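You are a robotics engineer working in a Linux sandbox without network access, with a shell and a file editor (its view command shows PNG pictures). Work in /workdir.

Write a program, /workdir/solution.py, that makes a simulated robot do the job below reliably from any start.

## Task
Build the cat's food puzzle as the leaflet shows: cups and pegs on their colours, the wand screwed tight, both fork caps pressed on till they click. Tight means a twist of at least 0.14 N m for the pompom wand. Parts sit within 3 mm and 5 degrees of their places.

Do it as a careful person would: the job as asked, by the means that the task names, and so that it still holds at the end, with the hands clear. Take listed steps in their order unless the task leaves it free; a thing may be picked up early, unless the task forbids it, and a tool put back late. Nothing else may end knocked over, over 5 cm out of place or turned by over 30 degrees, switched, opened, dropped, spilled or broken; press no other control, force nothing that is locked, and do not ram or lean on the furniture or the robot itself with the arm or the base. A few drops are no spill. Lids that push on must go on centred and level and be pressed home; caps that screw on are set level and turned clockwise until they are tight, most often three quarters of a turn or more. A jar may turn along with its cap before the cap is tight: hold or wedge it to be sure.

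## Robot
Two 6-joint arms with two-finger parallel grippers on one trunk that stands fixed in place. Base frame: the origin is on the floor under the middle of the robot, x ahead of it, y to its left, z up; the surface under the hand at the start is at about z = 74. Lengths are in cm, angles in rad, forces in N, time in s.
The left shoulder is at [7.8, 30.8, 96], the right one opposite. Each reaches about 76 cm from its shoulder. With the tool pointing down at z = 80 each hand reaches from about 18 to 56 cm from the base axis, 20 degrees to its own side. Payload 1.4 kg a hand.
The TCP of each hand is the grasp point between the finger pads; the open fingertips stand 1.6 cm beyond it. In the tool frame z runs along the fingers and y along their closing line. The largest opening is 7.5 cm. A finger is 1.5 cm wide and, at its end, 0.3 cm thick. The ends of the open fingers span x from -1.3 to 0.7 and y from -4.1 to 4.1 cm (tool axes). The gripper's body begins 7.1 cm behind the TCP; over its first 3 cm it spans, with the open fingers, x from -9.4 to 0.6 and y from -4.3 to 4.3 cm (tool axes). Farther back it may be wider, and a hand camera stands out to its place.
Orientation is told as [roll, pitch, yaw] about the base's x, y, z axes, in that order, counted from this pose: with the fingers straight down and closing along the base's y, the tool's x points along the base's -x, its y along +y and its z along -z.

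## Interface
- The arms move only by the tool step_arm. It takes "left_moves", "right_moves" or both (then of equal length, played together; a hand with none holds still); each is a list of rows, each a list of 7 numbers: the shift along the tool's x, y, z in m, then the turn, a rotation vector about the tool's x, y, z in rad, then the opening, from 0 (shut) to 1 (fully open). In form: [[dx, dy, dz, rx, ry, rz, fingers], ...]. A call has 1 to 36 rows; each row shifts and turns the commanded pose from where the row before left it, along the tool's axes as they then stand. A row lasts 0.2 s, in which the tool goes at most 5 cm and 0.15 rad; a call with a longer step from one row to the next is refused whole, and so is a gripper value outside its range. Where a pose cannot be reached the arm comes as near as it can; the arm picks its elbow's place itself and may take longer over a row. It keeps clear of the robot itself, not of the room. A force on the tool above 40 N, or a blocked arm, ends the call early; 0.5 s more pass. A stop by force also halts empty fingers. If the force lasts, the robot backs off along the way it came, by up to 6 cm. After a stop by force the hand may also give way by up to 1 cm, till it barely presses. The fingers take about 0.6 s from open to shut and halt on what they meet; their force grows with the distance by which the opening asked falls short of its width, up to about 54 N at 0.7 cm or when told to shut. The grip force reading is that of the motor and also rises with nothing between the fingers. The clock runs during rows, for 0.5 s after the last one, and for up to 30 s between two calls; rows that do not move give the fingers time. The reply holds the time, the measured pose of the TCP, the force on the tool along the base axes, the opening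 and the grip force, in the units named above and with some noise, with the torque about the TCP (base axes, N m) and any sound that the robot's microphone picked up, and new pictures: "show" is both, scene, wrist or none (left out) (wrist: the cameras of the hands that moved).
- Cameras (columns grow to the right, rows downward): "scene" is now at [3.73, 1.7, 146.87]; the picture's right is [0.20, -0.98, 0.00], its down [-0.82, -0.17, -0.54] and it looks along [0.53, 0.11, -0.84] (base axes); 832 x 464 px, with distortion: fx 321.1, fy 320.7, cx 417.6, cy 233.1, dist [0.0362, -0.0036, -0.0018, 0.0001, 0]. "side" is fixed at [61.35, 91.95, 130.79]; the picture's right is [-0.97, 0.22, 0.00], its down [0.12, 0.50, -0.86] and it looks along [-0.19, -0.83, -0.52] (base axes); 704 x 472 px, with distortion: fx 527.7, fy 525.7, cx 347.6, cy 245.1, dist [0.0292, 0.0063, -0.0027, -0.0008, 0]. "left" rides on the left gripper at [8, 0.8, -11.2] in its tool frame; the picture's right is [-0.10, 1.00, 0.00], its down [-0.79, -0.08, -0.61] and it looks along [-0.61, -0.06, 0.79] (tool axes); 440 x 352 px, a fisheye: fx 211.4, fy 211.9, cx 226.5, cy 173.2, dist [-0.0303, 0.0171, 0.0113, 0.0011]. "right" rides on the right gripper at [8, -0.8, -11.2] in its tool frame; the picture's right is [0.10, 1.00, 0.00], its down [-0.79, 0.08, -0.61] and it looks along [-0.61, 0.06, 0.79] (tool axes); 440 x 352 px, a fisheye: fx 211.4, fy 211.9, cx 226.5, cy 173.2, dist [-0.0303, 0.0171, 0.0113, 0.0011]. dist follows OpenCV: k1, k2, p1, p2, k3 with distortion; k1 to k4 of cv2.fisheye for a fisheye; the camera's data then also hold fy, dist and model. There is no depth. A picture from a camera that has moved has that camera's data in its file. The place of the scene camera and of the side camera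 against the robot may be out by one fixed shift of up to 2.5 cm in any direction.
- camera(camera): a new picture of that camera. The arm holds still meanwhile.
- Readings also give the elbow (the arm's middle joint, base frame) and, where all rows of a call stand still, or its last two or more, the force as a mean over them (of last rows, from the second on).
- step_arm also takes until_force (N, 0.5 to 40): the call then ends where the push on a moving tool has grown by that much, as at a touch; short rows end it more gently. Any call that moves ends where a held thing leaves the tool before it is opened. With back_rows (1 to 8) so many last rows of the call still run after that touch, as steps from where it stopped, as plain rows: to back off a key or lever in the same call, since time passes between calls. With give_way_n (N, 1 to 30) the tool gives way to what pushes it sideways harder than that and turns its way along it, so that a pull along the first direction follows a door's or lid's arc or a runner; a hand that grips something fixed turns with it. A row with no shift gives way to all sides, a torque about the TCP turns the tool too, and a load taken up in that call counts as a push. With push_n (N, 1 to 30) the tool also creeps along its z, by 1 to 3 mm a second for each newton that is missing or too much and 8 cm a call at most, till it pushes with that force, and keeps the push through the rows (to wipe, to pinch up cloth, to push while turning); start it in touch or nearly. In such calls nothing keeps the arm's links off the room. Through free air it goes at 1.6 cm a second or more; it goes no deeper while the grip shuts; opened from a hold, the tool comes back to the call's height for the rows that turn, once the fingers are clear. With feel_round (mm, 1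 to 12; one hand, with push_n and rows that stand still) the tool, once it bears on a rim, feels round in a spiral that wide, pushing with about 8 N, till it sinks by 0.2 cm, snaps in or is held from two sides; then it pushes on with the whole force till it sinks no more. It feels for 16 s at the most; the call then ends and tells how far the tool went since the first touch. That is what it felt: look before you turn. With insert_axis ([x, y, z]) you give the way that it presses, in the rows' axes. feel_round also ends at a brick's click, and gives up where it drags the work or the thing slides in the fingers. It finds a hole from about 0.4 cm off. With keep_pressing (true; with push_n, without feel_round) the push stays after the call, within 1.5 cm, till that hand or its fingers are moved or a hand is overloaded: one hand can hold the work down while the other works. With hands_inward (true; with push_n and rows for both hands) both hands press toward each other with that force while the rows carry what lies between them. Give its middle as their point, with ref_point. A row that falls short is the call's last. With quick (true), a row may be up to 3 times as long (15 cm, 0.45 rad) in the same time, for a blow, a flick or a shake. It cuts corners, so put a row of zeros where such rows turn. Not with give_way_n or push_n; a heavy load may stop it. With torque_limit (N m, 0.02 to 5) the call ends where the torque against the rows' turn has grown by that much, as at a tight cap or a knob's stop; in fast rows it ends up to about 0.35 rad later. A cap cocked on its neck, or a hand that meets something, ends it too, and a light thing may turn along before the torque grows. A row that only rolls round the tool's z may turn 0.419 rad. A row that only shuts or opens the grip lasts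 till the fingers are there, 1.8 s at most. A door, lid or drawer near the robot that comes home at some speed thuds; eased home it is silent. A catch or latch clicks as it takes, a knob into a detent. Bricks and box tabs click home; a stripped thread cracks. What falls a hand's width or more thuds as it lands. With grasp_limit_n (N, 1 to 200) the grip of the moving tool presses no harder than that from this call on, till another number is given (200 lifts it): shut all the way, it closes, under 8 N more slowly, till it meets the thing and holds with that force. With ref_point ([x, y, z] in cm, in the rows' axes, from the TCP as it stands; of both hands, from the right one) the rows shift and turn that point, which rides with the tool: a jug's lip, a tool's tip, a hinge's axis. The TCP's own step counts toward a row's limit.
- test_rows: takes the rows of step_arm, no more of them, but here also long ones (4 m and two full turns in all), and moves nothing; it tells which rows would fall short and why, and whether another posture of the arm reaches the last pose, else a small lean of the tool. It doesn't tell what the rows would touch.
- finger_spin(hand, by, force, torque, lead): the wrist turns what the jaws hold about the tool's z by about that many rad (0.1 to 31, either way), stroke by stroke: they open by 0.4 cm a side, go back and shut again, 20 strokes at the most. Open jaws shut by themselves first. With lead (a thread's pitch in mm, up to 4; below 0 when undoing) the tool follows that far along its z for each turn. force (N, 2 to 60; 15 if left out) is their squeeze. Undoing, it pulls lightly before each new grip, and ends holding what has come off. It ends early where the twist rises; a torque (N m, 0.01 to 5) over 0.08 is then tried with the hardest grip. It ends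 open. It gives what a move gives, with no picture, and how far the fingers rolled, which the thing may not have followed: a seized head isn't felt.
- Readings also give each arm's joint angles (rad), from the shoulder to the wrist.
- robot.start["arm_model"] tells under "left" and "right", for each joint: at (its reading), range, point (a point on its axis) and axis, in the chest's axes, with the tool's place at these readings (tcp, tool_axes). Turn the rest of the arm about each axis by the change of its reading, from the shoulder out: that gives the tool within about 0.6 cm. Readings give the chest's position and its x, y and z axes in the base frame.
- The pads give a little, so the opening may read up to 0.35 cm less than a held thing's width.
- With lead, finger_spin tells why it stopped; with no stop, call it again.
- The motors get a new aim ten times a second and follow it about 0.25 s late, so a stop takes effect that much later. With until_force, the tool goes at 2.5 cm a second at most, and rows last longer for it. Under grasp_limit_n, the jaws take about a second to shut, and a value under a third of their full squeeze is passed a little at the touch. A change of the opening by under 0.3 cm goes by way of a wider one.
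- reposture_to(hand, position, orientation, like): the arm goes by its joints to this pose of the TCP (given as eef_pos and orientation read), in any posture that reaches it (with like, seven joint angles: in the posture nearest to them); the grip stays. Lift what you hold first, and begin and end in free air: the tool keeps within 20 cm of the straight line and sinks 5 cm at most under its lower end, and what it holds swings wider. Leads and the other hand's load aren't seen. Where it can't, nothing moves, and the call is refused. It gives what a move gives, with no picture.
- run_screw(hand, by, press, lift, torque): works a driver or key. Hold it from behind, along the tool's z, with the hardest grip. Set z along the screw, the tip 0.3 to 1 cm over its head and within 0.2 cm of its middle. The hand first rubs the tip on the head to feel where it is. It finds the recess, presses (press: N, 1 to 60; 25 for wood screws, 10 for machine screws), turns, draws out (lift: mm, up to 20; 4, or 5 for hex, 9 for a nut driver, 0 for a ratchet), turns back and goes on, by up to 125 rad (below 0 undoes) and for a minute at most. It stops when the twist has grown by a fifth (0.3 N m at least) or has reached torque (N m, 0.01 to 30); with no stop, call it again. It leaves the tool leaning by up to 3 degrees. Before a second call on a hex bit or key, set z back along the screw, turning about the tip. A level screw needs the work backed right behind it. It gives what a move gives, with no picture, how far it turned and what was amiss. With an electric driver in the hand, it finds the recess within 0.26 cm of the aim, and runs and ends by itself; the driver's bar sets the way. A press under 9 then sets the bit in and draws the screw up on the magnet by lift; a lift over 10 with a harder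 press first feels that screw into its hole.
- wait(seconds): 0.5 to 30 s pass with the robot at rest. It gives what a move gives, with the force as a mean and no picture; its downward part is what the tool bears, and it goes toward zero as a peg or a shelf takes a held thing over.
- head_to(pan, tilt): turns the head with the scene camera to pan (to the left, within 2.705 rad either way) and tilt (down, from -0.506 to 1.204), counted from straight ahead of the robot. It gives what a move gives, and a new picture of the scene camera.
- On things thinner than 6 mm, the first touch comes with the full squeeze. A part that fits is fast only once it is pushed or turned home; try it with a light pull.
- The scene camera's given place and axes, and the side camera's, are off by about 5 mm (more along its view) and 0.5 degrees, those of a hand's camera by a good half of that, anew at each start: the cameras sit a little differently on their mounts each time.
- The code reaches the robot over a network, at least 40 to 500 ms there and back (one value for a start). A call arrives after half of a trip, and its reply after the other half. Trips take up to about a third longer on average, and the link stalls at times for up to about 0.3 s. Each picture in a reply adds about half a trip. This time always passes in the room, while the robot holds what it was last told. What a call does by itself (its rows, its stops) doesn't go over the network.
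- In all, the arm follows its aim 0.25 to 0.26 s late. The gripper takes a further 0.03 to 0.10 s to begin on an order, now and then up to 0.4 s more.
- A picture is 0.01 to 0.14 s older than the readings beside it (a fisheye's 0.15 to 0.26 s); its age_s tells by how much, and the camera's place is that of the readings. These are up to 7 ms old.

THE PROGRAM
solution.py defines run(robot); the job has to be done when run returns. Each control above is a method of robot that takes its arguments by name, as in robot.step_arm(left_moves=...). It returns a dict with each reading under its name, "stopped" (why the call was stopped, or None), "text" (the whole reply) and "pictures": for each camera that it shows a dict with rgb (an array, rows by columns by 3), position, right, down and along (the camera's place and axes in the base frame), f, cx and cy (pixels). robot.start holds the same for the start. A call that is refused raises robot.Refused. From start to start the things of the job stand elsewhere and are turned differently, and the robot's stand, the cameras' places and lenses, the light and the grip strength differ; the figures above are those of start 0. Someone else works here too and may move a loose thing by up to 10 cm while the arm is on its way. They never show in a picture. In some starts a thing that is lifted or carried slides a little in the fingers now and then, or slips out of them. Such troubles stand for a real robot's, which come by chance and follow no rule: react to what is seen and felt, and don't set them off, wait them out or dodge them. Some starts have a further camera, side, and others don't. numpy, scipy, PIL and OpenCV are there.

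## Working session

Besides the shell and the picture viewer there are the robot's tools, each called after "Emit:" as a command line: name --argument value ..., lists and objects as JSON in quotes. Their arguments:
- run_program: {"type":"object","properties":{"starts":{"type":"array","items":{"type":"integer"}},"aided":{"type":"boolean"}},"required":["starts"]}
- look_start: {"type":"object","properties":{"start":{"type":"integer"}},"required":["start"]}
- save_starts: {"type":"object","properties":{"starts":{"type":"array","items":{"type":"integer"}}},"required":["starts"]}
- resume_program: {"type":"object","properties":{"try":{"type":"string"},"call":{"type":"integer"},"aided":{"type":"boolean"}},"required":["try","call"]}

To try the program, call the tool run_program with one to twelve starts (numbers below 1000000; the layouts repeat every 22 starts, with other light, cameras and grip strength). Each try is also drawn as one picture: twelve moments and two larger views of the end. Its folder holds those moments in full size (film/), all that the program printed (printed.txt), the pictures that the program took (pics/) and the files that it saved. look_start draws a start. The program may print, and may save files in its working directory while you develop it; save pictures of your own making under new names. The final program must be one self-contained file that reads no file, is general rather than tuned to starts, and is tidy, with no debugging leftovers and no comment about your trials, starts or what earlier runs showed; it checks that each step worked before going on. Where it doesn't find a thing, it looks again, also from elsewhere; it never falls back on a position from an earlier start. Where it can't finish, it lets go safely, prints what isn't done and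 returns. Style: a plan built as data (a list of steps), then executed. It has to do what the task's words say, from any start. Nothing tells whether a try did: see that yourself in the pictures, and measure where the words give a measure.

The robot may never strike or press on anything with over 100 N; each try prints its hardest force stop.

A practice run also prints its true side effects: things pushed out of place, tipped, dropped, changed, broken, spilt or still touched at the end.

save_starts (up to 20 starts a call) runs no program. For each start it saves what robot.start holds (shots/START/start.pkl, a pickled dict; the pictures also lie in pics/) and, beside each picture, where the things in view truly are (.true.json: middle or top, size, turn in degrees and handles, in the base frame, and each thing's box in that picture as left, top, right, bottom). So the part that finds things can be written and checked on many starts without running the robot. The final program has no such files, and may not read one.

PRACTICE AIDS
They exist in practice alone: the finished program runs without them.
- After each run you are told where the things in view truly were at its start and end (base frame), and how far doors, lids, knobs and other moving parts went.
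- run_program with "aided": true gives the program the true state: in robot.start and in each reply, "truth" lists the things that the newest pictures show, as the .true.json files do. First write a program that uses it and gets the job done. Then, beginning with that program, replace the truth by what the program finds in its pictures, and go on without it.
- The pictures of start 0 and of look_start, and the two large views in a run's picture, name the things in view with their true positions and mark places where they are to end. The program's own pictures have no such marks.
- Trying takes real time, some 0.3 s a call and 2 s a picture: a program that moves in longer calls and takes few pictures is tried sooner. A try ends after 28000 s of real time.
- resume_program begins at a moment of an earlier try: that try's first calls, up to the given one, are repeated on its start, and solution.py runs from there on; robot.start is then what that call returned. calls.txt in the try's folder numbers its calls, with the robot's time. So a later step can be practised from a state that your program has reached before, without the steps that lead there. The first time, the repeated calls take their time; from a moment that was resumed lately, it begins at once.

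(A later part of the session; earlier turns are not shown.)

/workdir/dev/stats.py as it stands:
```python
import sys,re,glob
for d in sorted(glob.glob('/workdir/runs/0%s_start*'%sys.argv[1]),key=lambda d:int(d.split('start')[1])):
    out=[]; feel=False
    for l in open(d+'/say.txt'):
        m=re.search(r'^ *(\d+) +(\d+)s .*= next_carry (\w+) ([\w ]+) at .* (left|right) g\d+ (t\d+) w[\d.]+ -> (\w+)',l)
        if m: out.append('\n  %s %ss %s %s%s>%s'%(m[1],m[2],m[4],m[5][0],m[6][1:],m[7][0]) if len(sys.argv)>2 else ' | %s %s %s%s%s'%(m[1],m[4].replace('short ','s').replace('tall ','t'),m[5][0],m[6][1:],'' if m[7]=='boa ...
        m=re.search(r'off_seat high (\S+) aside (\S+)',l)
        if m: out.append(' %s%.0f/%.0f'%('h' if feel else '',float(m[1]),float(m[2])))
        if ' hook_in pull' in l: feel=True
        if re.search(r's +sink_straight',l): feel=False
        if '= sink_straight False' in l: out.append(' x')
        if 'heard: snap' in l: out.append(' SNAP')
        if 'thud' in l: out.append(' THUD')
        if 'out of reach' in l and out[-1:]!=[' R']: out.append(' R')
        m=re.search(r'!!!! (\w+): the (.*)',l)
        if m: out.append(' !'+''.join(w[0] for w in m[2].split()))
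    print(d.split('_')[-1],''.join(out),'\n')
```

Emit:
run_program --starts '[11,13,15,16,17,18,19,20,21,24,26,29]'

```text
start 11: the program ran to its end; ended at 2009 s after 680 calls; force stops 0; side effects: none; picture: runs/026_start11/film.png
truly, at the start (base frame, cm): puzzle board middle [58.1, 2.8, 75.6], turned -93.0 degrees; treat cup middle [53.9, 27.7, 75.5], turned 33.0 degrees; cup lid middle [37.1, 8.8, 75.5], turned -179.0 degrees; treat cup middle [37.5, 31.4, 75.5], turned -99.0 degrees; cup lid middle [51.4, 35.5, 75.5], turned 19.0 degrees; treat cup middle [36.6, -0.2, 75.5], turned 70.0 degrees; cup lid middle [36.8, 50.8, 75.5], turned 98.0 degrees; wavy fence middle [51.3, -21.3, 76.6], turned -86.0 degrees; wavy fence middle [51.5, -25.2, 76.6], turned -86.0 degrees; wavy fence middle [51.8, -29.2, 76.6], turned -86.0 degrees; tall peg middle [64.4, -22.7, 77.9], turned -86.0 degrees; tall peg middle [59.8, -20.7, 77.9], turned -86.0 degrees; tall peg middle [60.4, -29.9, 77.9], turned -86.0 degrees; short peg middle [64.2, -16.0, 74.8], turned -133.0 degrees; short peg middle [38.3, -20.8, 76.2], turned 39.0 degrees; drum fork middle [52.1, -34.2, 78.1], turned -86.0 degrees
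truly, at the end (base frame, cm): puzzle board middle [55.5, 1.5, 75.6], turned -81.0 degrees; treat cup middle [53.9, 27.7, 75.5], turned 33.0 degrees; cup lid middle [37.1, 8.8, 75.5], turned -179.0 degrees; treat cup middle [37.5, 31.4, 75.5], turned -99.0 degrees; cup lid middle [51.4, 35.5, 75.5], turned 19.0 degrees; treat cup middle [36.6, -0.2, 75.5], turned 70.0 degrees; cup lid middle [36.8, 50.8, 75.5], turned 98.0 degrees; wavy fence middle [51.3, -21.3, 76.6], turned -86.0 degrees; wavy fence middle [51.8, -6.7, 76.9], turned -71.0 degrees; wavy fence middle [53.1, -12.9, 77.4], turned -80.0 degrees; tall peg middle [65.7, -10.6, 78.7], turned -70.0 degrees; tall peg middle [65.0, -6.2, 78.7], turned -70.0 degrees; tall peg middle [64.2, -1.9, 78.7], turned -51.0 degrees; short peg middle [64.2, -16.0, 74.8], turned -133.0 degrees; short peg middle [60.3, -4.7, 77.5], turned 57.0 degrees; drum fork middle [58.2, 15.8, 78.9], turned -81.0 degrees
trouble: the fork can't be brought over its place
trouble: the board is not where it was
trouble: the board is not where it was
trouble: the board is not where it was
trouble: the fork lies a little otherwise
trouble: the fork is not where it was
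trouble: the fork can't be brought over its place
trouble: the arm was stopped on its way
trouble: no way to get at a part for the caps
trouble: no way to get at a part for the caps
trouble: no way to get at a part for the caps
trouble: the short peg lies elsewhere
trouble: no way to get at a part for the pegs
trouble: no way to get at a part for the pegs
trouble: no way to get at a part for the pegs
trouble: the fence slipped out of the fingers
trouble: no way to get at a part for the fences
trouble: no way to get at a part for the fences
~~~~^^^^^^^^^^^^^^^^^
  File "solution.py", line 2208, in g
    try: r=f(*a,**k)
           ~^^^^^^^^
  File "solution.py", line 1297, in move
    self.note(self.robot.step_arm(**{self.side + "_moves": rows[i:i + 36]}, show="wrist" if look and last else "none", **options))
              ~~~~~~~~~~~~~~~~~~~^^^^^^^^^^^^^^^^^^^^^^^^^^^^^^^^^^^^^^^^^^^^^^^^^^^^^^^^^^^^^^^^^^^^^^^^^^^^^^^^^^^^^^^^^^^^^^^^
  File "solution.py", line 2162, in call
    if time.time()-ST['wall']>CAP: raise TimeoutError('wall cap')
                                   ^^^^^^^^^^^^^^^^^^^^^^^^^^^^^^
TimeoutError: wall cap

start 13: the program ran to its end; ended at 1579 s after 613 calls; force stops 0; side effects: cb peg3 is still touched; picture: runs/026_start13/film.png
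truly, at the start (base frame, cm): puzzle board middle [39.5, 0.3, 75.6], turned 132.0 degrees; treat cup middle [47.3, 24.7, 75.5], turned -95.0 degrees; cup lid middle [40.2, 25.2, 75.5], turned 65.0 degrees; treat cup middle [27.8, 41.1, 75.5], turned 37.0 degrees; cup lid middle [60.7, 40.1, 75.5], turned -168.0 degrees; treat cup middle [30.2, 23.8, 75.5], turned -41.0 degrees; cup lid middle [40.6, 33.7, 75.5], turned 145.0 degrees; wavy fence middle [48.8, -30.4, 76.6], turned -87.0 degrees; wavy fence middle [49.0, -34.4, 76.6], turned -87.0 degrees; wavy fence middle [49.1, -38.4, 76.6], turned -87.0 degrees; tall peg middle [61.9, -32.1, 77.9], turned -87.0 degrees; tall peg middle [57.3, -30.0, 77.9], turned -87.0 degrees; tall peg middle [57.7, -39.2, 77.9], turned -87.0 degrees; short peg middle [61.9, -24.4, 76.2], turned -79.0 degrees; short peg middle [35.8, -25.0, 76.2], turned -115.0 degrees; drum fork middle [49.4, -43.4, 78.1], turned -87.0 degrees
truly, at the end (base frame, cm): puzzle board middle [39.5, 0.3, 75.6], turned 132.0 degrees; treat cup middle [47.3, 24.7, 75.5], turned -95.0 degrees; cup lid middle [40.2, 25.2, 75.5], turned 65.0 degrees; treat cup middle [27.8, 41.1, 75.5], turned 37.0 degrees; cup lid middle [60.7, 40.1, 75.5], turned -168.0 degrees; treat cup middle [30.2, 23.8, 75.5], turned -41.0 degrees; cup lid middle [40.6, 33.7, 75.5], turned 145.0 degrees; wavy fence middle [48.8, -30.4, 76.6], turned -87.0 degrees; wavy fence middle [49.0, -34.4, 76.6], turned -87.0 degrees; wavy fence middle [49.1, -38.4, 76.6], turned -87.0 degrees; tall peg middle [61.9, -32.1, 77.9], turned -87.0 degrees; tall peg middle [24.4, 5.2, 78.7], turned -29.0 degrees; tall peg middle [57.7, -39.2, 77.9], turned -87.0 degrees; short peg middle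 [27.4, 2.3, 78.4], turned -23.0 degrees; short peg middle [32.1, 3.1, 77.5], turned -42.0 degrees; drum fork middle [37.5, -4.9, 78.9], turned -48.0 degrees
trouble: the cap does not click on
trouble: the short peg is not where it was
trouble: the short peg is not where it was
trouble: the short peg lies elsewhere
trouble: the board is not where it was
trouble: the short peg slipped out of the fingers
trouble: the short peg lies elsewhere
trouble: the tall peg does not go into its place
trouble: the board is not where it was
trouble: the short peg does not go into its place
^^^^^^^^^^^^^^^^^^^^^
  File "solution.py", line 2208, in g
    try: r=f(*a,**k)
           ~^^^^^^^^
  File "solution.py", line 1297, in move
    self.note(self.robot.step_arm(**{self.side + "_moves": rows[i:i + 36]}, show="wrist" if look and last else "none", **options))
              ~~~~~~~~~~~~~~~~~~~^^^^^^^^^^^^^^^^^^^^^^^^^^^^^^^^^^^^^^^^^^^^^^^^^^^^^^^^^^^^^^^^^^^^^^^^^^^^^^^^^^^^^^^^^^^^^^^^
  File "solution.py", line 2162, in call
    if time.time()-ST['wall']>CAP: raise TimeoutError('wall cap')
                                   ^^^^^^^^^^^^^^^^^^^^^^^^^^^^^^
TimeoutError: wall cap

start 15: the program ran to its end; ended at 988 s after 331 calls; force stops 0; side effects: cb hood0 is still touched; picture: runs/026_start15/film.png
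truly, at the start (base frame, cm): puzzle board middle [45.5, -0.8, 75.6], turned -175.0 degrees; treat cup middle [27.4, 17.1, 75.5], turned 98.0 degrees; cup lid middle [47.0, 21.1, 75.5], turned -54.0 degrees; treat cup middle [35.4, 23.1, 75.5], turned -81.0 degrees; cup lid middle [62.5, 19.9, 75.5], turned 159.0 degrees; treat cup middle [50.8, 42.2, 75.5], turned -51.0 degrees; cup lid middle [71.6, 22.6, 75.5], turned -74.0 degrees; wavy fence middle [52.2, -23.4, 76.6], turned -90.0 degrees; wavy fence middle [52.3, -27.4, 76.6], turned -90.0 degrees; wavy fence middle [52.3, -31.4, 76.6], turned -90.0 degrees; tall peg middle [65.2, -25.6, 77.9], turned -90.0 degrees; tall peg middle [60.7, -23.3, 77.9], turned -90.0 degrees; tall peg middle [60.8, -32.5, 77.9], turned -90.0 degrees; short peg middle [36.7, -33.1, 76.2], turned 149.0 degrees; short peg middle [42.7, -16.1, 76.2], turned 42.0 degrees; drum fork middle [52.3, -36.4, 78.1], turned -90.0 degrees
truly, at the end (base frame, cm): puzzle board middle [45.5, -0.8, 75.6], turned -175.0 degrees; treat cup middle [27.4, 17.1, 75.5], turned 98.0 degrees; cup lid middle [47.0, 21.1, 75.5], turned -54.0 degrees; treat cup middle [35.4, 23.1, 75.5], turned -81.0 degrees; cup lid middle [62.5, 19.9, 75.5], turned 159.0 degrees; treat cup middle [50.8, 42.2, 75.5], turned -51.0 degrees; cup lid middle [71.6, 22.6, 75.5], turned -74.0 degrees; wavy fence middle [52.2, -23.4, 76.6], turned -90.0 degrees; wavy fence middle [52.3, -27.4, 76.6], turned -90.0 degrees; wavy fence middle [52.3, -31.4, 76.6], turned -90.0 degrees; tall peg middle [65.2, -25.6, 77.9], turned -90.0 degrees; tall peg middle [60.7, -23.3, 77.9], turned -90.0 degrees; tall peg middle [60.8, -32.5, 77.9], turned -90.0 degrees; short peg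 middle [36.7, -33.1, 76.2], turned 149.0 degrees; short peg middle [42.7, -16.1, 76.2], turned 42.0 degrees; drum fork middle [48.5, -5.6, 78.9], turned 5.0 degrees
trouble: the cap lies a little otherwise
trouble: the arm was stopped on its way
trouble: the arm was stopped on its way
trouble: the arm was stopped on its way
trouble: the arm was stopped on its way
trouble: the board is not where it was
trouble: the arm was stopped on its way
trouble: there is nowhere to put the cap
trouble: there is nowhere to put the cap
trouble: there is nowhere to put the cap
trouble: there is nowhere to put the cap
trouble: there is nowhere to put the cap
trouble: there is nowhere to put the cap
trouble: there is nowhere to put the cap
trouble: there is nowhere to put the cap
trouble: there is nowhere to put the cap
trouble: there is nowhere to put the cap
trouble: there is nowhere to put the cap
trouble: there is nowhere to put the cap
trouble: there is nowhere to put the cap
trouble: there is nowhere to put the cap
trouble: there is nowhere to put the cap
trouble: there is nowhere to put the cap
trouble: there is nowhere to put the cap
trouble: there is nowhere to put the cap
trouble: there is nowhere to put the cap
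trouble: there is nowhere to put the cap
trouble: there is nowhere to put the cap
trouble: there is nowhere to put the cap
trouble: there is nowhere to put the cap
trouble: there is nowhere to put the cap
trouble: there is nowhere to put the cap
trouble: there is nowhere to put the cap
trouble: there is nowhere to put the cap
trouble: there is nowhere to put the cap
trouble: there is nowhere to put the cap
trouble: there is nowhere to put the cap
trouble: there is nowhere to put the cap
trouble: there is nowhere to put the cap
trouble: there is nowhere to put the cap
trouble: there is nowhere to put the cap
trouble: there is nowhere to put the cap
trouble: there is nowhere to put the cap
trouble: there is nowhere to put the cap
trouble: there is nowhere to put the cap
trouble: there is nowhere to put the cap
trouble: there is nowhere to put the cap
not done: caps, pegs, fences, cups, lids

start 16: the program ran to its end; ended at 937 s after 352 calls; force stops 2, the hardest at 47 N; side effects: cb hood1 is still touched; picture: runs/026_start16/film.png
truly, at the start (base frame, cm): puzzle board middle [51.8, 6.9, 75.6], turned 5.0 degrees; treat cup middle [46.3, 31.0, 75.5], turned 101.0 degrees; cup lid middle [45.0, 40.0, 75.5], turned 52.0 degrees; treat cup middle [34.2, 25.9, 75.5], turned 127.0 degrees; cup lid middle [47.2, 56.0, 75.5], turned 99.0 degrees; treat cup middle [48.4, 64.0, 75.5], turned -105.0 degrees; cup lid middle [36.4, 42.8, 75.5], turned 123.0 degrees; wavy fence middle [43.0, -12.4, 76.6], turned -109.0 degrees; wavy fence middle [41.7, -16.2, 76.6], turned -109.0 degrees; wavy fence middle [40.4, -19.9, 76.6], turned -109.0 degrees; tall peg middle [54.5, -18.8, 77.9], turned -109.0 degrees; tall peg middle [51.0, -15.2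, 77.9], turned -109.0 degrees; tall peg middle [48.0, -23.9, 77.9], turned -109.0 degrees; short peg middle [68.0, -12.4, 76.2], turned -71.0 degrees; short peg middle [44.5, -39.5, 74.8], turned -19.0 degrees; drum fork middle [38.7, -24.7, 78.1], turned -109.0 degrees
truly, at the end (base frame, cm): puzzle board middle [51.4, 7.0, 75.6], turned 3.0 degrees; treat cup middle [46.3, 31.0, 75.5], turned 101.0 degrees; cup lid middle [45.0, 40.0, 75.5], turned 52.0 degrees; treat cup middle [34.2, 25.9, 75.5], turned 127.0 degrees; cup lid middle [47.2, 56.0, 75.5], turned 99.0 degrees; treat cup middle [48.4, 64.0, 75.5], turned -105.0 degrees; cup lid middle [36.4, 42.8, 75.5], turned 123.0 degrees; wavy fence middle [43.0, -12.4, 76.6], turned -109.0 degrees; wavy fence middle [41.7, -16.1, 76.6], turned -109.0 degrees; wavy fence middle [40.4, -19.9, 76.6], turned -109.0 degrees; tall peg middle [54.5, -18.8, 77.9], turned -109.0 degrees; tall peg middle [51.0, -15.2, 77.9], turned -109.0 degrees; tall peg middle [48.0, -23.9, 77.9], turned -109.0 degrees; short peg middle [68.0, -12.4, 76.2], turned -71.0 degrees; short peg middle [44.5, -39.5, 74.8], turned -19.0 degrees; drum fork middle [48.5, 11.8, 78.9], turned -177.0 degrees
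trouble: the hand was stopped at the wand
trouble: the arm was stopped on its way
trouble: no way to get at a part for the wand
trouble: the arm was stopped on its way
trouble: no way to get at a part for the wand
trouble: the arm was stopped on its way
trouble: no way to get at a part for the wand
trouble: the arm was stopped on its way
trouble: the arm was stopped on its way
trouble: the arm was stopped on its way
trouble: the arm was stopped on its way
trouble: the board is not where it was
trouble: there is nowhere to put the cap
trouble: there is nowhere to put the cap
trouble: there is nowhere to put the cap
trouble: there is nowhere to put the cap
trouble: there is nowhere to put the cap
trouble: there is nowhere to put the cap
trouble: there is nowhere to put the cap
trouble: there is nowhere to put the cap
trouble: there is nowhere to put the cap
trouble: there is nowhere to put the cap
trouble: there is nowhere to put the cap
trouble: there is nowhere to put the cap
trouble: there is nowhere to put the cap
trouble: there is nowhere to put the cap
trouble: there is nowhere to put the cap
trouble: there is nowhere to put the cap
trouble: there is nowhere to put the cap
trouble: there is nowhere to put the cap
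trouble: there is nowhere to put the cap
trouble: there is nowhere to put the cap
trouble: there is nowhere to put the cap
trouble: there is nowhere to put the cap
trouble: there is nowhere to put the cap
trouble: there is nowhere to put the cap
trouble: there is nowhere to put the cap
trouble: there is nowhere to put the cap
trouble: there is nowhere to put the cap
trouble: there is nowhere to put the cap
trouble: there is nowhere to put the cap
trouble: there is nowhere to put the cap
trouble: there is nowhere to put the cap
trouble: there is nowhere to put the cap
trouble: there is nowhere to put the cap
trouble: there is nowhere to put the cap
trouble: there is nowhere to put the cap
trouble: there is nowhere to put the cap
trouble: there is nowhere to put the cap
trouble: there is nowhere to put the cap
trouble: there is nowhere to put the cap
trouble: there is nowhere to put the cap
not done: wand, caps, pegs, fences, cups, lids

start 17: the program ran to its end; ended at 1457 s after 631 calls; force stops 0; side effects: none; picture: runs/026_start17/film.png
truly, at the start (base frame, cm): puzzle board middle [42.7, 10.6, 75.6], turned -175.0 degrees; treat cup middle [35.2, 26.7, 75.5], turned -99.0 degrees; cup lid middle [60.6, 29.4, 75.5], turned -75.0 degrees; treat cup middle [41.8, 51.1, 75.5], turned 141.0 degrees; cup lid middle [53.7, 37.0, 75.5], turned 157.0 degrees; treat cup middle [41.9, 26.9, 75.5], turned -67.0 degrees; cup lid middle [51.6, 48.3, 75.5], turned 96.0 degrees; wavy fence middle [36.5, -14.2, 76.6], turned -93.0 degrees; wavy fence middle [36.3, -18.2, 76.6], turned -93.0 degrees; wavy fence middle [36.1, -22.2, 76.6], turned -93.0 degrees; tall peg middle [49.4, -17.2, 77.9], turned -93.0 degrees; tall peg middle [45.0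, -14.7, 77.9], turned -93.0 degrees; tall peg middle [44.5, -23.9, 77.9], turned -93.0 degrees; short peg middle [78.7, -11.4, 76.2], turned 117.0 degrees; short peg middle [41.8, -7.2, 76.2], turned -117.0 degrees; drum fork middle [35.8, -27.2, 78.1], turned -93.0 degrees
truly, at the end (base frame, cm): puzzle board middle [42.7, 10.6, 75.6], turned -175.0 degrees; treat cup middle [54.4, 18.2, 76.7], turned -6.0 degrees; cup lid middle [42.5, 17.2, 79.0], turned -89.0 degrees; treat cup middle [48.4, 17.7, 76.7], turned 132.0 degrees; cup lid middle [54.3, 18.2, 79.0], turned 139.0 degrees; treat cup middle [42.4, 17.2, 76.7], turned -61.0 degrees; cup lid middle [48.5, 17.7, 79.0], turned 59.0 degrees; wavy fence middle [35.8, 14.8, 77.4], turned -175.0 degrees; wavy fence middle [28.6, 14.2, 77.4], turned 5.0 degrees; wavy fence middle [32.2, 14.6, 77.4], turned 5.0 degrees; tall peg middle [29.8, 1.4, 78.7], turned -34.0 degrees; tall peg middle [34.3, 1.8, 78.7], turned -116.0 degrees; tall peg middle [38.6, 2.2, 78.7], turned -86.0 degrees; short peg middle [78.7, -11.4, 76.2], turned 117.0 degrees; short peg middle [36.1, 6.4, 77.5], turned 141.0 degrees; drum fork middle [45.7, 5.8, 78.9], turned 5.0 degrees
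trouble: the short peg slipped out of the fingers
trouble: no way to get at a part for the pegs
trouble: no way to get at a part for the pegs
trouble: no way to get at a part for the pegs
trouble: the fence slipped out of the fingers
not done: pegs

start 18: the program ran to its end; ended at 2045 s after 818 calls; force stops 0; side effects: cb peg0 on the floor; cb fence1 is still touched; picture: runs/026_start18/film.png
truly, at the start (base frame, cm): puzzle board middle [54.2, 5.7, 75.6], turned 89.0 degrees; treat cup middle [44.1, 33.7, 75.5], turned 14.0 degrees; cup lid middle [64.6, 45.8, 75.5], turned 130.0 degrees; treat cup middle [37.8, 61.2, 75.5], turned 155.0 degrees; cup lid middle [35.3, 14.6, 75.5], turned -91.0 degrees; treat cup middle [30.3, 24.9, 75.5], turned 6.0 degrees; cup lid middle [61.6, 58.3, 75.5], turned 5.0 degrees; wavy fence middle [47.5, -15.5, 76.6], turned -90.0 degrees; wavy fence middle [47.5, -19.5, 76.6], turned -90.0 degrees; wavy fence middle [47.5, -23.5, 76.6], turned -90.0 degrees; tall peg middle [60.5, -17.8, 77.9], turned -90.0 degrees; tall peg middle [56.0, -15.5, 77.9], turned -90.0 degrees; tall peg middle [56.0, -24.7, 77.9], turned -90.0 degrees; short peg middle [39.2, -4.5, 76.2], turned -50.0 degrees; short peg middle [69.1, -2.1, 76.2], turned -177.0 degrees; drum fork middle [47.5, -28.5, 78.1], turned -90.0 degrees
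truly, at the end (base frame, cm): puzzle board middle [54.3, 5.7, 75.6], turned 89.0 degrees; treat cup middle [44.1, 33.7, 75.5], turned 14.0 degrees; cup lid middle [64.6, 45.8, 75.5], turned 130.0 degrees; treat cup middle [37.8, 61.2, 75.5], turned 155.0 degrees; cup lid middle [35.3, 14.6, 75.5], turned -91.0 degrees; treat cup middle [30.3, 24.9, 75.5], turned 6.0 degrees; cup lid middle [61.6, 58.3, 75.5], turned 5.0 degrees; wavy fence middle [59.3, 19.4, 77.4], turned -91.0 degrees; wavy fence middle [58.0, 16.2, 79.0], turned -89.0 degrees; wavy fence middle [59.2, 12.2, 77.4], turned 89.0 degrees; tall peg middle [43.4, -101.2, 0.8], turned -123.0 degrees; tall peg middle [46.4, 15.1, 78.7], turned -41.0 degrees; tall peg middle [46.4, 10.7, 78.7], turned -63.0 degrees; short peg middle [50.8, 12.8, 77.5], turned 32.0 degrees; short peg middle [69.1, -2.1, 76.2], turned -177.0 degrees; drum fork middle [49.2, 3.2, 78.9], turned -91.0 degrees
trouble: the cap lies a little otherwise
trouble: the short peg is not where it was
trouble: the short peg lies elsewhere
trouble: the tall peg does not go into its place
trouble: the board is not where it was
trouble: the tall peg slid in the fingers
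trouble: the board is not where it was
trouble: the board is not where it was
trouble: the board is not where it was
trouble: the tall peg slipped out of the fingers
trouble: no way to get at a part for the pegs
trouble: no way to get at a part for the pegs
^^^^^^^^^^^^^^^^^^^^^
  File "solution.py", line 2208, in g
    try: r=f(*a,**k)
           ~^^^^^^^^
  File "solution.py", line 1297, in move
    self.note(self.robot.step_arm(**{self.side + "_moves": rows[i:i + 36]}, show="wrist" if look and last else "none", **options))
              ~~~~~~~~~~~~~~~~~~~^^^^^^^^^^^^^^^^^^^^^^^^^^^^^^^^^^^^^^^^^^^^^^^^^^^^^^^^^^^^^^^^^^^^^^^^^^^^^^^^^^^^^^^^^^^^^^^^
  File "solution.py", line 2162, in call
    if time.time()-ST['wall']>CAP: raise TimeoutError('wall cap')
                                   ^^^^^^^^^^^^^^^^^^^^^^^^^^^^^^
TimeoutError: wall cap

start 19: the program ran to its end; ended at 1910 s after 700 calls; force stops 0; side effects: cb lid2 is still touched; picture: runs/026_start19/film.png
truly, at the start (base frame, cm): puzzle board middle [43.4, -3.8, 75.6], turned 2.0 degrees; treat cup middle [45.9, 20.0, 75.5], turned 99.0 degrees; cup lid middle [30.3, 44.1, 75.5], turned -148.0 degrees; treat cup middle [34.9, 13.1, 75.5], turned 149.0 degrees; cup lid middle [43.5, 44.8, 75.5], turned -45.0 degrees; treat cup middle [65.2, 7.4, 75.5], turned 114.0 degrees; cup lid middle [60.9, 32.2, 75.5], turned -108.0 degrees; wavy fence middle [51.5, -22.3, 76.6], turned -106.0 degrees; wavy fence middle [50.4, -26.1, 76.6], turned -106.0 degrees; wavy fence middle [49.3, -30.0, 76.6], turned -106.0 degrees; tall peg middle [63.4, -28.0, 77.9], turned -106.0 degrees; tall peg middle [59.6, -24.5, 77.9], turned -106.0 degrees; tall peg middle [57.2, -33.4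, 77.9], turned -106.0 degrees; short peg middle [67.7, -7.3, 76.2], turned 31.0 degrees; short peg middle [66.9, -12.4, 76.2], turned 22.0 degrees; drum fork middle [48.0, -34.8, 78.1], turned -106.0 degrees
truly, at the end (base frame, cm): puzzle board middle [43.4, -3.8, 75.6], turned 2.0 degrees; treat cup middle [31.6, -10.9, 76.7], turned 144.0 degrees; cup lid middle [37.5, -10.6, 79.0], turned 107.0 degrees; treat cup middle [37.5, -10.6, 76.7], turned 129.0 degrees; cup lid middle [31.5, -10.8, 79.0], turned -124.0 degrees; treat cup middle [43.6, -10.4, 76.7], turned 118.0 degrees; cup lid middle [43.7, -10.8, 90.4], turned -147.0 degrees; wavy fence middle [22.7, -37.5, 74.3], turned -7.0 degrees; wavy fence middle [53.8, -8.1, 77.4], turned 2.0 degrees; wavy fence middle [50.1, -6.7, 76.9], turned -103.0 degrees; tall peg middle [56.7, 4.9, 78.7], turned -60.0 degrees; tall peg middle [52.3, 4.7, 78.7], turned -87.0 degrees; tall peg middle [47.9, 4.5, 78.7], turned -88.0 degrees; short peg middle [67.7, -7.3, 76.2], turned 31.0 degrees; short peg middle [66.9, -12.4, 76.2], turned 22.0 degrees; drum fork middle [29.7, 0.7, 78.9], turned -178.0 degrees
trouble: the drum is not where it was
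trouble: the drum is not where it was
trouble: the drum is not where it was
trouble: the drum is not where it was
trouble: the drum is not where it was
trouble: the drum is not where it was
trouble: no way to get at a part for the pegs
trouble: no way to get at a part for the pegs
trouble: no way to get at a part for the pegs
trouble: the fence slipped out of the fingers
trouble: the board is not where it was
trouble: the fence can't be brought over its place
trouble: the fence slipped out of the fingers
trouble: no way to get at a part for the fences
trouble: no way to get at a part for the fences
trouble: no way to get at a part for the fences
trouble: the lid lies a little otherwise
~~~~^^^^^^^^^^^^^^^^^
  File "solution.py", line 2208, in g
    try: r=f(*a,**k)
           ~^^^^^^^^
  File "solution.py", line 1297, in move
    self.note(self.robot.step_arm(**{self.side + "_moves": rows[i:i + 36]}, show="wrist" if look and last else "none", **options))
              ~~~~~~~~~~~~~~~~~~~^^^^^^^^^^^^^^^^^^^^^^^^^^^^^^^^^^^^^^^^^^^^^^^^^^^^^^^^^^^^^^^^^^^^^^^^^^^^^^^^^^^^^^^^^^^^^^^^
  File "solution.py", line 2162, in call
    if time.time()-ST['wall']>CAP: raise TimeoutError('wall cap')
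                                   ^^^^^^^^^^^^^^^^^^^^^^^^^^^^^^
TimeoutError: wall cap

start 20: the program ran to its end; ended at 2295 s after 776 calls; force stops 0; side effects: cb fence2 is still touched; picture: runs/026_start20/film.png
truly, at the start (base frame, cm): puzzle board middle [56.3, 17.4, 75.6], turned -88.0 degrees; treat cup middle [32.3, 43.2, 75.5], turned 149.0 degrees; cup lid middle [45.5, 45.0, 75.5], turned -142.0 degrees; treat cup middle [63.0, 56.5, 75.5], turned 7.0 degrees; cup lid middle [31.6, 27.8, 75.5], turned -146.0 degrees; treat cup middle [36.6, 6.9, 75.5], turned 93.0 degrees; cup lid middle [52.0, 54.2, 75.5], turned -161.0 degrees; wavy fence middle [47.6, -5.9, 76.6], turned -90.0 degrees; wavy fence middle [47.6, -9.9, 76.6], turned -90.0 degrees; wavy fence middle [47.6, -13.9, 76.6], turned -90.0 degrees; tall peg middle [60.6, -8.2, 77.9], turned -90.0 degrees; tall peg middle [56.1, -5.9, 77.9], turned -90.0 degrees; tall peg middle [56.1, -15.1, 77.9], turned -90.0 degrees; short peg middle [35.4, -27.0, 76.2], turned -74.0 degrees; short peg middle [31.3, 2.3, 76.2], turned -123.0 degrees; drum fork middle [47.6, -18.9, 78.1], turned -90.0 degrees
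truly, at the end (base frame, cm): puzzle board middle [55.0, 16.8, 75.6], turned -83.0 degrees; treat cup middle [32.3, 43.2, 75.5], turned 149.0 degrees; cup lid middle [45.5, 45.0, 75.5], turned -142.0 degrees; treat cup middle [63.0, 56.5, 75.5], turned 7.0 degrees; cup lid middle [31.6, 27.8, 75.5], turned -146.0 degrees; treat cup middle [36.6, 6.9, 75.5], turned 93.0 degrees; cup lid middle [52.0, 54.2, 75.5], turned -161.0 degrees; wavy fence middle [51.1, 9.7, 77.4], turned -83.0 degrees; wavy fence middle [31.0, -40.9, 74.3], turned 103.0 degrees; wavy fence middle [23.2, -49.1, 95.4], turned -134.0 degrees; tall peg middle [64.2, 8.6, 78.7], turned -53.0 degrees; tall peg middle [63.6, 13.0, 78.7], turned -112.0 degrees; tall peg middle [64.7, 4.2, 78.7], turned -43.0 degrees; short peg middle [60.1, 5.9, 77.5], turned -23.0 degrees; short peg middle [59.5, 10.3, 77.5], turned -46.0 degrees; drum fork middle [46.8, -18.8, 78.4], turned -90.0 degrees
trouble: the fork slipped out of the fingers
trouble: no way to get at a part for the forks
trouble: no way to get at a part for the forks
trouble: no way to get at a part for the forks
trouble: the fence does not go into its place
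trouble: the fence can't be brought over its place
trouble: the fence slipped out of the fingers
trouble: the fence can't be brought over its place
trouble: the fence can't be brought over its place
~~~~^^^^^^^^^^^^^^^^^
  File "solution.py", line 2208, in g
    try: r=f(*a,**k)
           ~^^^^^^^^
  File "solution.py", line 1297, in move
    self.note(self.robot.step_arm(**{self.side + "_moves": rows[i:i + 36]}, show="wrist" if look and last else "none", **options))
              ~~~~~~~~~~~~~~~~~~~^^^^^^^^^^^^^^^^^^^^^^^^^^^^^^^^^^^^^^^^^^^^^^^^^^^^^^^^^^^^^^^^^^^^^^^^^^^^^^^^^^^^^^^^^^^^^^^^
  File "solution.py", line 2162, in call
    if time.time()-ST['wall']>CAP: raise TimeoutError('wall cap')
                                   ^^^^^^^^^^^^^^^^^^^^^^^^^^^^^^
TimeoutError: wall cap

start 21: the program ran to its end; ended at 2099 s after 1027 calls; force stops 0; side effects: cb cup2 is still touched; picture: runs/026_start21/film.png
truly, at the start (base frame, cm): puzzle board middle [56.6, 0.9, 75.6], turned -87.0 degrees; treat cup middle [35.3, 10.6, 75.5], turned -135.0 degrees; cup lid middle [30.4, 32.5, 75.5], turned 67.0 degrees; treat cup middle [56.3, 33.4, 75.5], turned -143.0 degrees; cup lid middle [44.7, 30.3, 75.5], turned -27.0 degrees; treat cup middle [47.0, 22.4, 75.5], turned 164.0 degrees; cup lid middle [61.4, 48.8, 75.5], turned -176.0 degrees; wavy fence middle [47.5, -20.5, 76.6], turned -90.0 degrees; wavy fence middle [47.5, -24.5, 76.6], turned -90.0 degrees; wavy fence middle [47.5, -28.5, 76.6], turned -90.0 degrees; tall peg middle [60.5, -22.8, 77.9], turned -90.0 degrees; tall peg middle [56.0, -20.5, 77.9], turned -90.0 degrees; tall peg middle [56.0, -29.7, 77.9], turned -90.0 degrees; short peg middle [36.5, -39.2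, 76.2], turned 20.0 degrees; short peg middle [66.7, -27.3, 76.2], turned 40.0 degrees; drum fork middle [47.5, -33.5, 78.1], turned -90.0 degrees
truly, at the end (base frame, cm): puzzle board middle [56.6, 0.9, 75.6], turned -87.0 degrees; treat cup middle [49.3, 12.8, 76.7], turned 157.0 degrees; cup lid middle [30.4, 32.5, 75.5], turned 67.0 degrees; treat cup middle [49.6, 6.8, 76.7], turned -171.0 degrees; cup lid middle [44.7, 30.3, 75.5], turned -27.0 degrees; treat cup middle [50.3, 0.7, 78.5], turned 48.0 degrees; cup lid middle [61.4, 48.8, 75.5], turned -176.0 degrees; wavy fence middle [52.4, -13.1, 77.4], turned -87.0 degrees; wavy fence middle [52.2, -9.5, 77.4], turned -87.0 degrees; wavy fence middle [52.0, -5.9, 77.4], turned -88.0 degrees; tall peg middle [65.2, -12.3, 78.7], turned -88.0 degrees; tall peg middle [65.0, -7.9, 78.7], turned -67.0 degrees; tall peg middle [64.8, -3.4, 78.7], turned -68.0 degrees; short peg middle [60.7, -10.3, 77.5], turned 61.0 degrees; short peg middle [60.5, -5.8, 77.5], turned 48.0 degrees; drum fork middle [60.9, 14.7, 78.9], turned 93.0 degrees
trouble: the fork does not go into its place
trouble: the fork slid in the fingers
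trouble: the fork slid in the fingers
trouble: the fork slid in the fingers
trouble: no way to get at a part for the caps
trouble: no way to get at a part for the caps
trouble: no way to get at a part for the caps
trouble: the short peg lies elsewhere
trouble: the cup does not go into its place
^^^^^^^^^^^^^^^^^^^^^
  File "solution.py", line 2208, in g
    try: r=f(*a,**k)
           ~^^^^^^^^
  File "solution.py", line 1297, in move
    self.note(self.robot.step_arm(**{self.side + "_moves": rows[i:i + 36]}, show="wrist" if look and last else "none", **options))
              ~~~~~~~~~~~~~~~~~~~^^^^^^^^^^^^^^^^^^^^^^^^^^^^^^^^^^^^^^^^^^^^^^^^^^^^^^^^^^^^^^^^^^^^^^^^^^^^^^^^^^^^^^^^^^^^^^^^
  File "solution.py", line 2162, in call
    if time.time()-ST['wall']>CAP: raise TimeoutError('wall cap')
                                   ^^^^^^^^^^^^^^^^^^^^^^^^^^^^^^
TimeoutError: wall cap

start 24: the program ran to its end; ended at 1291 s after 500 calls; force stops 0; side effects: none; picture: runs/026_start24/film.png
truly, at the start (base frame, cm): puzzle board middle [54.5, 17.0, 75.6], turned -90.0 degrees; treat cup middle [35.3, 29.7, 75.5], turned -17.0 degrees; cup lid middle [43.1, 56.3, 75.5], turned -51.0 degrees; treat cup middle [52.4, 58.5, 75.5], turned 167.0 degrees; cup lid middle [47.6, 40.1, 75.5], turned 12.0 degrees; treat cup middle [33.5, 41.9, 75.5], turned -27.0 degrees; cup lid middle [73.0, 56.2, 75.5], turned -77.0 degrees; wavy fence middle [35.8, -9.5, 76.6], turned -66.0 degrees; wavy fence middle [37.5, -13.1, 76.6], turned -66.0 degrees; wavy fence middle [39.1, -16.8, 76.6], turned -66.0 degrees; tall peg middle [48.6, -6.2, 77.9], turned -66.0 degrees; tall peg middle [43.6, -6.0, 77.9], turned -66.0 degrees; tall peg middle [47.3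, -14.4, 77.9], turned -66.0 degrees; short peg middle [38.4, 15.6, 76.2], turned -54.0 degrees; short peg middle [70.5, 14.2, 76.2], turned 69.0 degrees; drum fork middle [41.1, -21.3, 78.1], turned -66.0 degrees
truly, at the end (base frame, cm): puzzle board middle [54.5, 17.0, 75.6], turned -90.0 degrees; treat cup middle [48.0, 29.2, 76.7], turned -14.0 degrees; cup lid middle [47.9, 23.2, 79.0], turned -92.0 degrees; treat cup middle [48.0, 23.2, 76.7], turned 126.0 degrees; cup lid middle [48.0, 29.2, 79.0], turned 14.0 degrees; treat cup middle [47.9, 17.2, 76.7], turned 27.0 degrees; cup lid middle [73.0, 56.2, 75.5], turned -77.0 degrees; wavy fence middle [49.7, 10.4, 77.4], turned -90.0 degrees; wavy fence middle [49.7, 3.2, 77.4], turned -90.0 degrees; wavy fence middle [49.7, 6.8, 77.4], turned -90.0 degrees; tall peg middle [62.6, 7.8, 78.7], turned -40.0 degrees; tall peg middle [62.5, 12.1, 78.7], turned 11.0 degrees; tall peg middle [62.5, 3.4, 78.7], turned -29.0 degrees; short peg middle [58.2, 5.5, 77.5], turned -45.0 degrees; short peg middle [58.2, 10.0, 77.5], turned 114.0 degrees; drum fork middle [41.2, -21.3, 78.1], turned -66.0 degrees
trouble: no way to get at a part for the forks
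trouble: no way to get at a part for the forks
trouble: no way to get at a part for the forks
trouble: the short peg lies elsewhere
trouble: no way to get at a part for the lids
trouble: no way to get at a part for the lids
trouble: no way to get at a part for the lids
not done: forks, drum, caps, lids

start 26: the program ran to its end; ended at 1784 s after 755 calls; force stops 0; side effects: none; picture: runs/026_start26/film.png
truly, at the start (base frame, cm): puzzle board middle [44.4, 0.6, 75.6], turned 2.0 degrees; treat cup middle [28.3, 21.4, 75.5], turned -96.0 degrees; cup lid middle [54.9, 19.7, 75.5], turned -29.0 degrees; treat cup middle [23.8, 30.4, 75.5], turned 46.0 degrees; cup lid middle [36.3, 18.7, 75.5], turned 125.0 degrees; treat cup middle [29.6, 38.9, 75.5], turned 51.0 degrees; cup lid middle [53.9, 30.0, 75.5], turned 147.0 degrees; wavy fence middle [38.4, -26.6, 76.6], turned -66.0 degrees; wavy fence middle [40.1, -30.3, 76.6], turned -66.0 degrees; wavy fence middle [41.7, -33.9, 76.6], turned -66.0 degrees; tall peg middle [51.2, -23.4, 77.9], turned -66.0 degrees; tall peg middle [46.2, -23.1, 77.9], turned -66.0 degrees; tall peg middle [50.0, -31.5, 77.9], turned -66.0 degrees; short peg middle [71.1, -42.3, 76.2], turned -42.0 degrees; short peg middle [59.5, -26.5, 74.8], turned -58.0 degrees; drum fork middle [43.8, -38.5, 78.1], turned -66.0 degrees
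truly, at the end (base frame, cm): puzzle board middle [44.4, 0.6, 75.6], turned 2.0 degrees; treat cup middle [28.3, 21.4, 75.5], turned -96.0 degrees; cup lid middle [54.9, 19.7, 75.5], turned -29.0 degrees; treat cup middle [23.8, 30.4, 75.5], turned 46.0 degrees; cup lid middle [36.3, 18.7, 75.5], turned 125.0 degrees; treat cup middle [29.6, 38.9, 75.5], turned 51.0 degrees; cup lid middle [53.9, 30.0, 75.5], turned 147.0 degrees; wavy fence middle [39.0, -26.6, 76.6], turned -66.0 degrees; wavy fence middle [40.6, -30.3, 76.6], turned -66.0 degrees; wavy fence middle [42.2, -34.0, 76.6], turned -66.0 degrees; tall peg middle [51.7, -23.5, 77.9], turned -66.0 degrees; tall peg middle [56.0, 6.0, 77.4], turned 62.0 degrees; tall peg middle [50.4, -31.6, 77.9], turned -66.0 degrees; short peg middle [51.2, 4.5, 77.5], turned -73.0 degrees; short peg middle [59.5, -26.5, 74.8], turned -58.0 degrees; drum fork middle [30.6, 5.2, 78.9], turned 2.0 degrees
trouble: the tall peg does not go into its place
trouble: the tall peg slipped out of the fingers
trouble: the short peg can't be brought over its place
trouble: the arm was stopped on its way
trouble: the short peg slipped out of the fingers
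trouble: the arm was stopped on its way
trouble: the short peg does not go into its place
trouble: the short peg does not go into its place
~~~~^^^^^^^^^^^^^^^^^
  File "solution.py", line 2208, in g
    try: r=f(*a,**k)
           ~^^^^^^^^
  File "solution.py", line 1297, in move
    self.note(self.robot.step_arm(**{self.side + "_moves": rows[i:i + 36]}, show="wrist" if look and last else "none", **options))
              ~~~~~~~~~~~~~~~~~~~^^^^^^^^^^^^^^^^^^^^^^^^^^^^^^^^^^^^^^^^^^^^^^^^^^^^^^^^^^^^^^^^^^^^^^^^^^^^^^^^^^^^^^^^^^^^^^^^
  File "solution.py", line 2162, in call
    if time.time()-ST['wall']>CAP: raise TimeoutError('wall cap')
                                   ^^^^^^^^^^^^^^^^^^^^^^^^^^^^^^
TimeoutError: wall cap

start 29: the program ran to its end; ended at 2208 s after 665 calls; force stops 1, the hardest at 43 N; side effects: cb fence1 on the floor; picture: runs/026_start29/film.png
truly, at the start (base frame, cm): puzzle board middle [59.7, 1.7, 75.6], turned -94.0 degrees; treat cup middle [57.4, 42.3, 75.5], turned 5.0 degrees; cup lid middle [51.1, 25.9, 75.5], turned -10.0 degrees; treat cup middle [35.3, 39.1, 75.5], turned -13.0 degrees; cup lid middle [45.8, 50.5, 75.5], turned 173.0 degrees; treat cup middle [62.9, 50.0, 75.5], turned 156.0 degrees; cup lid middle [48.9, 42.6, 75.5], turned 63.0 degrees; wavy fence middle [46.1, -24.5, 76.6], turned -83.0 degrees; wavy fence middle [46.5, -28.5, 76.6], turned -83.0 degrees; wavy fence middle [47.0, -32.5, 76.6], turned -83.0 degrees; tall peg middle [59.3, -25.3, 77.9], turned -83.0 degrees; tall peg middle [54.5, -23.5, 77.9], turned -83.0 degrees; tall peg middle [55.6, -32.7, 77.9], turned -83.0 degrees; short peg middle [41.2, -13.4, 76.2], turned 51.0 degrees; short peg middle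 [74.1, -41.7, 76.2], turned 100.0 degrees; drum fork middle [47.6, -37.4, 78.1], turned -83.0 degrees
truly, at the end (base frame, cm): puzzle board middle [55.1, -0.1, 75.6], turned -71.0 degrees; treat cup middle [57.4, 42.3, 75.5], turned 5.0 degrees; cup lid middle [51.1, 25.9, 75.5], turned -10.0 degrees; treat cup middle [35.3, 39.1, 75.5], turned -13.0 degrees; cup lid middle [45.8, 50.5, 75.5], turned 173.0 degrees; treat cup middle [62.9, 50.0, 75.5], turned 156.0 degrees; cup lid middle [48.9, 42.6, 75.5], turned 63.0 degrees; wavy fence middle [39.4, -35.2, 75.5], turned -173.0 degrees; wavy fence middle [-26.9, -79.9, 0.3], turned 3.0 degrees; wavy fence middle [47.0, -32.3, 76.6], turned -83.0 degrees; tall peg middle [67.1, -10.4, 78.7], turned -74.0 degrees; tall peg middle [65.6, -6.2, 78.7], turned -71.0 degrees; tall peg middle [64.2, -2.0, 78.7], turned -31.0 degrees; short peg middle [61.4, -11.4, 77.4], turned -10.0 degrees; short peg middle [60.8, -5.5, 77.5], turned 157.0 degrees; drum fork middle [55.4, 14.4, 78.9], turned -71.0 degrees
trouble: the hand was stopped at the wand
trouble: the arm was stopped on its way
trouble: no way to get at a part for the wand
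trouble: no way to get at a part for the wand
trouble: no way to get at a part for the wand
trouble: the drum is not where it was
trouble: the drum is not where it was
trouble: the drum is not where it was
trouble: the drum is not where it was
trouble: the drum is not where it was
trouble: the drum is not where it was
trouble: the short peg is not where it was
trouble: the short peg is not where it was
trouble: the fence does not go into its place
trouble: the fence does not go into its place
trouble: the fence slipped out of the fingers
trouble: the fence can't be brought over its place
trouble: the fence slipped out of the fingers
trouble: the fence is not where it was
trouble: no way to get at a part for the fences
trouble: no way to get at a part for the fences
~~~~^^^^^^^^^^^^^^^^^
  File "solution.py", line 2208, in g
    try: r=f(*a,**k)
           ~^^^^^^^^
  File "solution.py", line 1297, in move
    self.note(self.robot.step_arm(**{self.side + "_moves": rows[i:i + 36]}, show="wrist" if look and last else "none", **options))
              ~~~~~~~~~~~~~~~~~~~^^^^^^^^^^^^^^^^^^^^^^^^^^^^^^^^^^^^^^^^^^^^^^^^^^^^^^^^^^^^^^^^^^^^^^^^^^^^^^^^^^^^^^^^^^^^^^^^
  File "solution.py", line 2162, in call
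    if time.time()-ST['wall']>CAP: raise TimeoutError('wall cap')
                                   ^^^^^^^^^^^^^^^^^^^^^^^^^^^^^^
TimeoutError: wall cap
```

```bash
cd /workdir; cp -r src /tmp/src_026; python3 dev/stats.py 26; grep -h "^ *[0-9]* *[0-9]*s END" runs/026_*/say.txt
```

```text
start11  | 89 wand r44 4/1 | 181 fork r10>T | 194 fork l60 !fcbboip h-3/8 h-2/11 h12/18 !binwiw h-3/6 !binwiw !binwiw | 327 fork l60 !flalo | 328 fork l60 !finwiw | 332 fork l60 x !fcbboip -3/6 | 364 fork r10>T | 378 fork l60 !awsoiw -2/2 | 405 drum l33 -2/3 | 428 cap l50 SNAP | 456 speg r52 !sple | 458 speg r37 -0/0 | 474 tpeg r50 h12/8 h12/9 h-0/2 | 519 tpeg r50 h12/10 h-0/1 | 554 tpeg r44 -1/1 | 575 fence r44 !fsootf | 613 fence r20 x h-0/2 

start13  | 27 wand r30 x 5/0 | 106 fork r0 h-2/0 | 128 fork r10 0/0 | 144 drum l40 -1/5 | 167 cap l44 !cdnco | 250 cap l50 SNAP | 273 cap l10 SNAP | 300 speg r45>T !spinwiw | 305 speg r45>T !spinwiw | 309 speg r45>T | 323 speg r0 !sple | 324 speg r60 3/15 !binwiw THUD | 361 speg r90>T !sple | 362 speg r0 -0/0 | 380 tpeg r20 h3/4 h14/2 h3/5 h14/2 !tpdngiip x h0/0 | 472 speg r60 x !binwiw x h-2/11 h-1/14 h3/26 h-2/12 !spdngiip h-2/12 h-1/11 

start15  | 24 wand r37 5/1 | 137 fork r10 h-3/1 | 161 fork r37 -2/1 | 185 drum l33 -0/3 | 207 cap l0>T | 223 cap r50 !clalo | 226 cap r50 R !awsoiw R | 237 cap r50 R !awsoiw | 244 cap r50 R !awsoiw | 251 cap r50 R !awsoiw | 258 cap r50 !binwiw R 

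start16  | 91 wand r44 4/1 R !hwsatw R | 218 fork r44 R !awsoiw R | 222 fork r44 R !awsoiw | 227 fork r44 h-3/0 | 253 fork r20 -2/1 | 273 drum l30 -3/2 | 296 cap l50 !binwiw 

start17  | 22 wand r30 5/0 | 90 fork r37 h-1/5 | 116 fork r44 h-2/1 | 142 drum l33 -2/7 -2/6 | 180 cap l44 SNAP | 203 cap l10 SNAP | 226 speg r80>T !spsootf | 240 speg r52 1/1 | 260 speg l0 h-1/1 | 286 tpeg r10 0/1 | 304 tpeg r10 h13/4 h0/1 | 339 tpeg r10 h2/3 | 369 fence l44 h-4/3 | 395 fence r20 h14/3 h-0/0 | 439 fence r20 THUD !fsootf | 452 fence l0 h-0/0 | 477 cup l0 -0/0 | 496 cup l0 0/2 | 520 cup l0 -0/0 | 538 lid l20 h5/36 h-1/1 | 586 lid l20 h-1/1 | 612 lid l30 -1/0 

start18  | 20 wand r50 4/1 | 205 fork r37 -1/3 | 230 fork r20 h-1/1 | 256 drum l30 -1/5 | 285 cap l50 !clalo | 287 cap l50 SNAP | 314 cap l20 SNAP | 343 speg l60 !spinwiw | 348 speg l60 !sple | 351 speg l10 -1/1 | 373 tpeg r37 h13/4 h12/11 h13/3 h12/5 !tpdngiip h-2/3 | 465 tpeg r44 h1/5 | 489 tpeg r44 h0/0 | 516 tpeg r60 x !binwiw h-1/8 h-2/14 h-1/9 !tpsitf !binwiw 0/9 !binwiw | 652 tpeg r60 !binwiw THUD | 720 fence l50 2/1 | 746 fence r10>T | 759 fence l30 h-1/1 | 788 fence l60 h11/1 

start19  | 25 wand r30 4/1 | 107 fork r10 h-1/1 | 134 fork r0 h13/4 h-1/0 | 174 drum l55 !dinwiw | 178 drum l55 !dinwiw | 182 drum l55 !dinwiw | 186 drum l55 !dinwiw | 190 drum l55 !dinwiw | 194 drum l55 !dinwiw | 198 tpeg r30 h12/4 h0/1 | 245 tpeg r30 h11/4 h-1/0 | 289 tpeg r50 -0/1 | 319 fence r0 h13/3 h3/18 h-2/8 !fsootf | 406 fence r30 h18/19 h-0/0 | 446 fence r55 1/18 !binwiw -0/15 h-0/20 !fcbboip THUD | 527 cup l0 h2/3 | 557 cup l20 x h-1/3 | 592 cup l44 x h11/2 h-2/4 | 642 lid l10 h0/2 | 668 lid l20 -2/2 | 689 lid l30 !llalo | 691 lid l30 

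start20  | 92 wand r60 4/2 | 243 fork l60 !fsootf | 293 fork r30>T | 307 fork l60 h-2/2 | 425 speg l44 h-2/0 | 450 speg l50 h-1/4 | 476 tpeg l50 -1/1 | 497 tpeg l55 h-1/2 | 527 tpeg l55 h-1/2 | 550 fence l44 x h-0/1 | 586 fence r37 h4/1 h4/5 h5/2 h5/5 !fdngiip 5/1 h5/9 h5/5 !fcbboip THUD !fsootf | 739 fence r55 x !fcbboip !fcbboip 

start21  | 91 wand r44 x 4/1 R | 327 fork r0>T | 345 fork l37 h8/2 h-6/5 h10/3 h10/24 !fdngiip h10/7 h-13/52 !fsitf 7/5 h6/2 h-13/68 !fsitf 5/6 h5/2 !fsitf | 542 fork l60 h-2/3 | 569 fork r0>T | 590 fork l37 -3/0 | 612 drum l33 -1/4 | 643 speg r44 x h13/10 h0/1 | 689 speg r90>T !sple | 690 speg r37 -2/0 | 714 tpeg r55 -0/1 | 737 tpeg r50 -1/1 | 757 tpeg r44 -1/1 | 775 fence r44 h-0/1 | 803 fence r20 h0/2 | 833 fence r20 0/2 | 852 cup l0 x h2/2 | 885 cup l20 x h-1/4 | 922 cup l30 x h13/7 h13/4 h14/5 h13/5 !cdngiip | 1013 cup r30 

start24  | 22 wand l60 x 4/2 | 105 fork r0>T | 120 fork l30 x h-2/2 | 171 speg l50 x h1/2 | 208 speg l90>T !sple | 209 speg l37 -2/0 | 227 tpeg l50 h-1/1 | 254 tpeg l44 -0/0 | 275 tpeg l50 h-0/2 | 297 fence r50 h-0/3 | 321 fence r37 x h-2/4 | 353 fence r30 x h-1/3 | 382 cup l0 h-1/0 | 407 cup l30 -3/4 | 427 cup l0 h-0/0 | 450 lid l0 h-3/2 | 478 lid l10 -2/1 

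start26  | 80 wand r30 5/0 | 216 fork r37 h-2/2 | 244 fork r10 h-1/1 | 270 drum l48 -0/5 | 292 cap l30 SNAP | 311 cap l50>T | 325 cap l30 SNAP | 364 tpeg l55 -3/8 h9/22 h10/2 h10/26 h10/5 !tpdngiip h10/24 !tpsootf | 471 speg r55 x !spcbboip THUD !spsootf | 504 speg r60>H 1/7 h-0/10 h-0/12 h12/11 h-1/12 !spdngiip h-0/7 h-0/11 h-0/7 h0/6 !spdngiip h-0/10 h-0/7 h0/3 | 717 speg l60 h1/5 | 754 tpeg r44 

start29  | 51 wand r37 4/1 R !hwsatw R | 87 fork r55 h-2/1 | 115 fork r0>T | 132 fork l50 x h-2/5 | 160 drum l55 !dinwiw | 163 drum l55 !dinwiw | 166 drum l55 !dinwiw | 169 drum l55 !dinwiw | 172 drum l55 !dinwiw | 175 drum l55 !dinwiw | 178 speg r52 x h-1/3 | 214 speg r45 !spinwiw | 218 speg r45 !spinwiw | 222 speg r45 1/4 | 241 tpeg r50 h12/6 h-0/1 | 280 tpeg r44 h-1/2 | 308 tpeg r44 h-1/2 | 335 fence r44 h13/8 h11/13 h11/12 h11/43 !fdngiip x h8/4 h15/19 h1/8 h10/5 !fdngiip !fsootf | 489 fence r50 h10/5 h10/2 !fcbboip THUD | 543 fence r55 THUD !finwiw 
```

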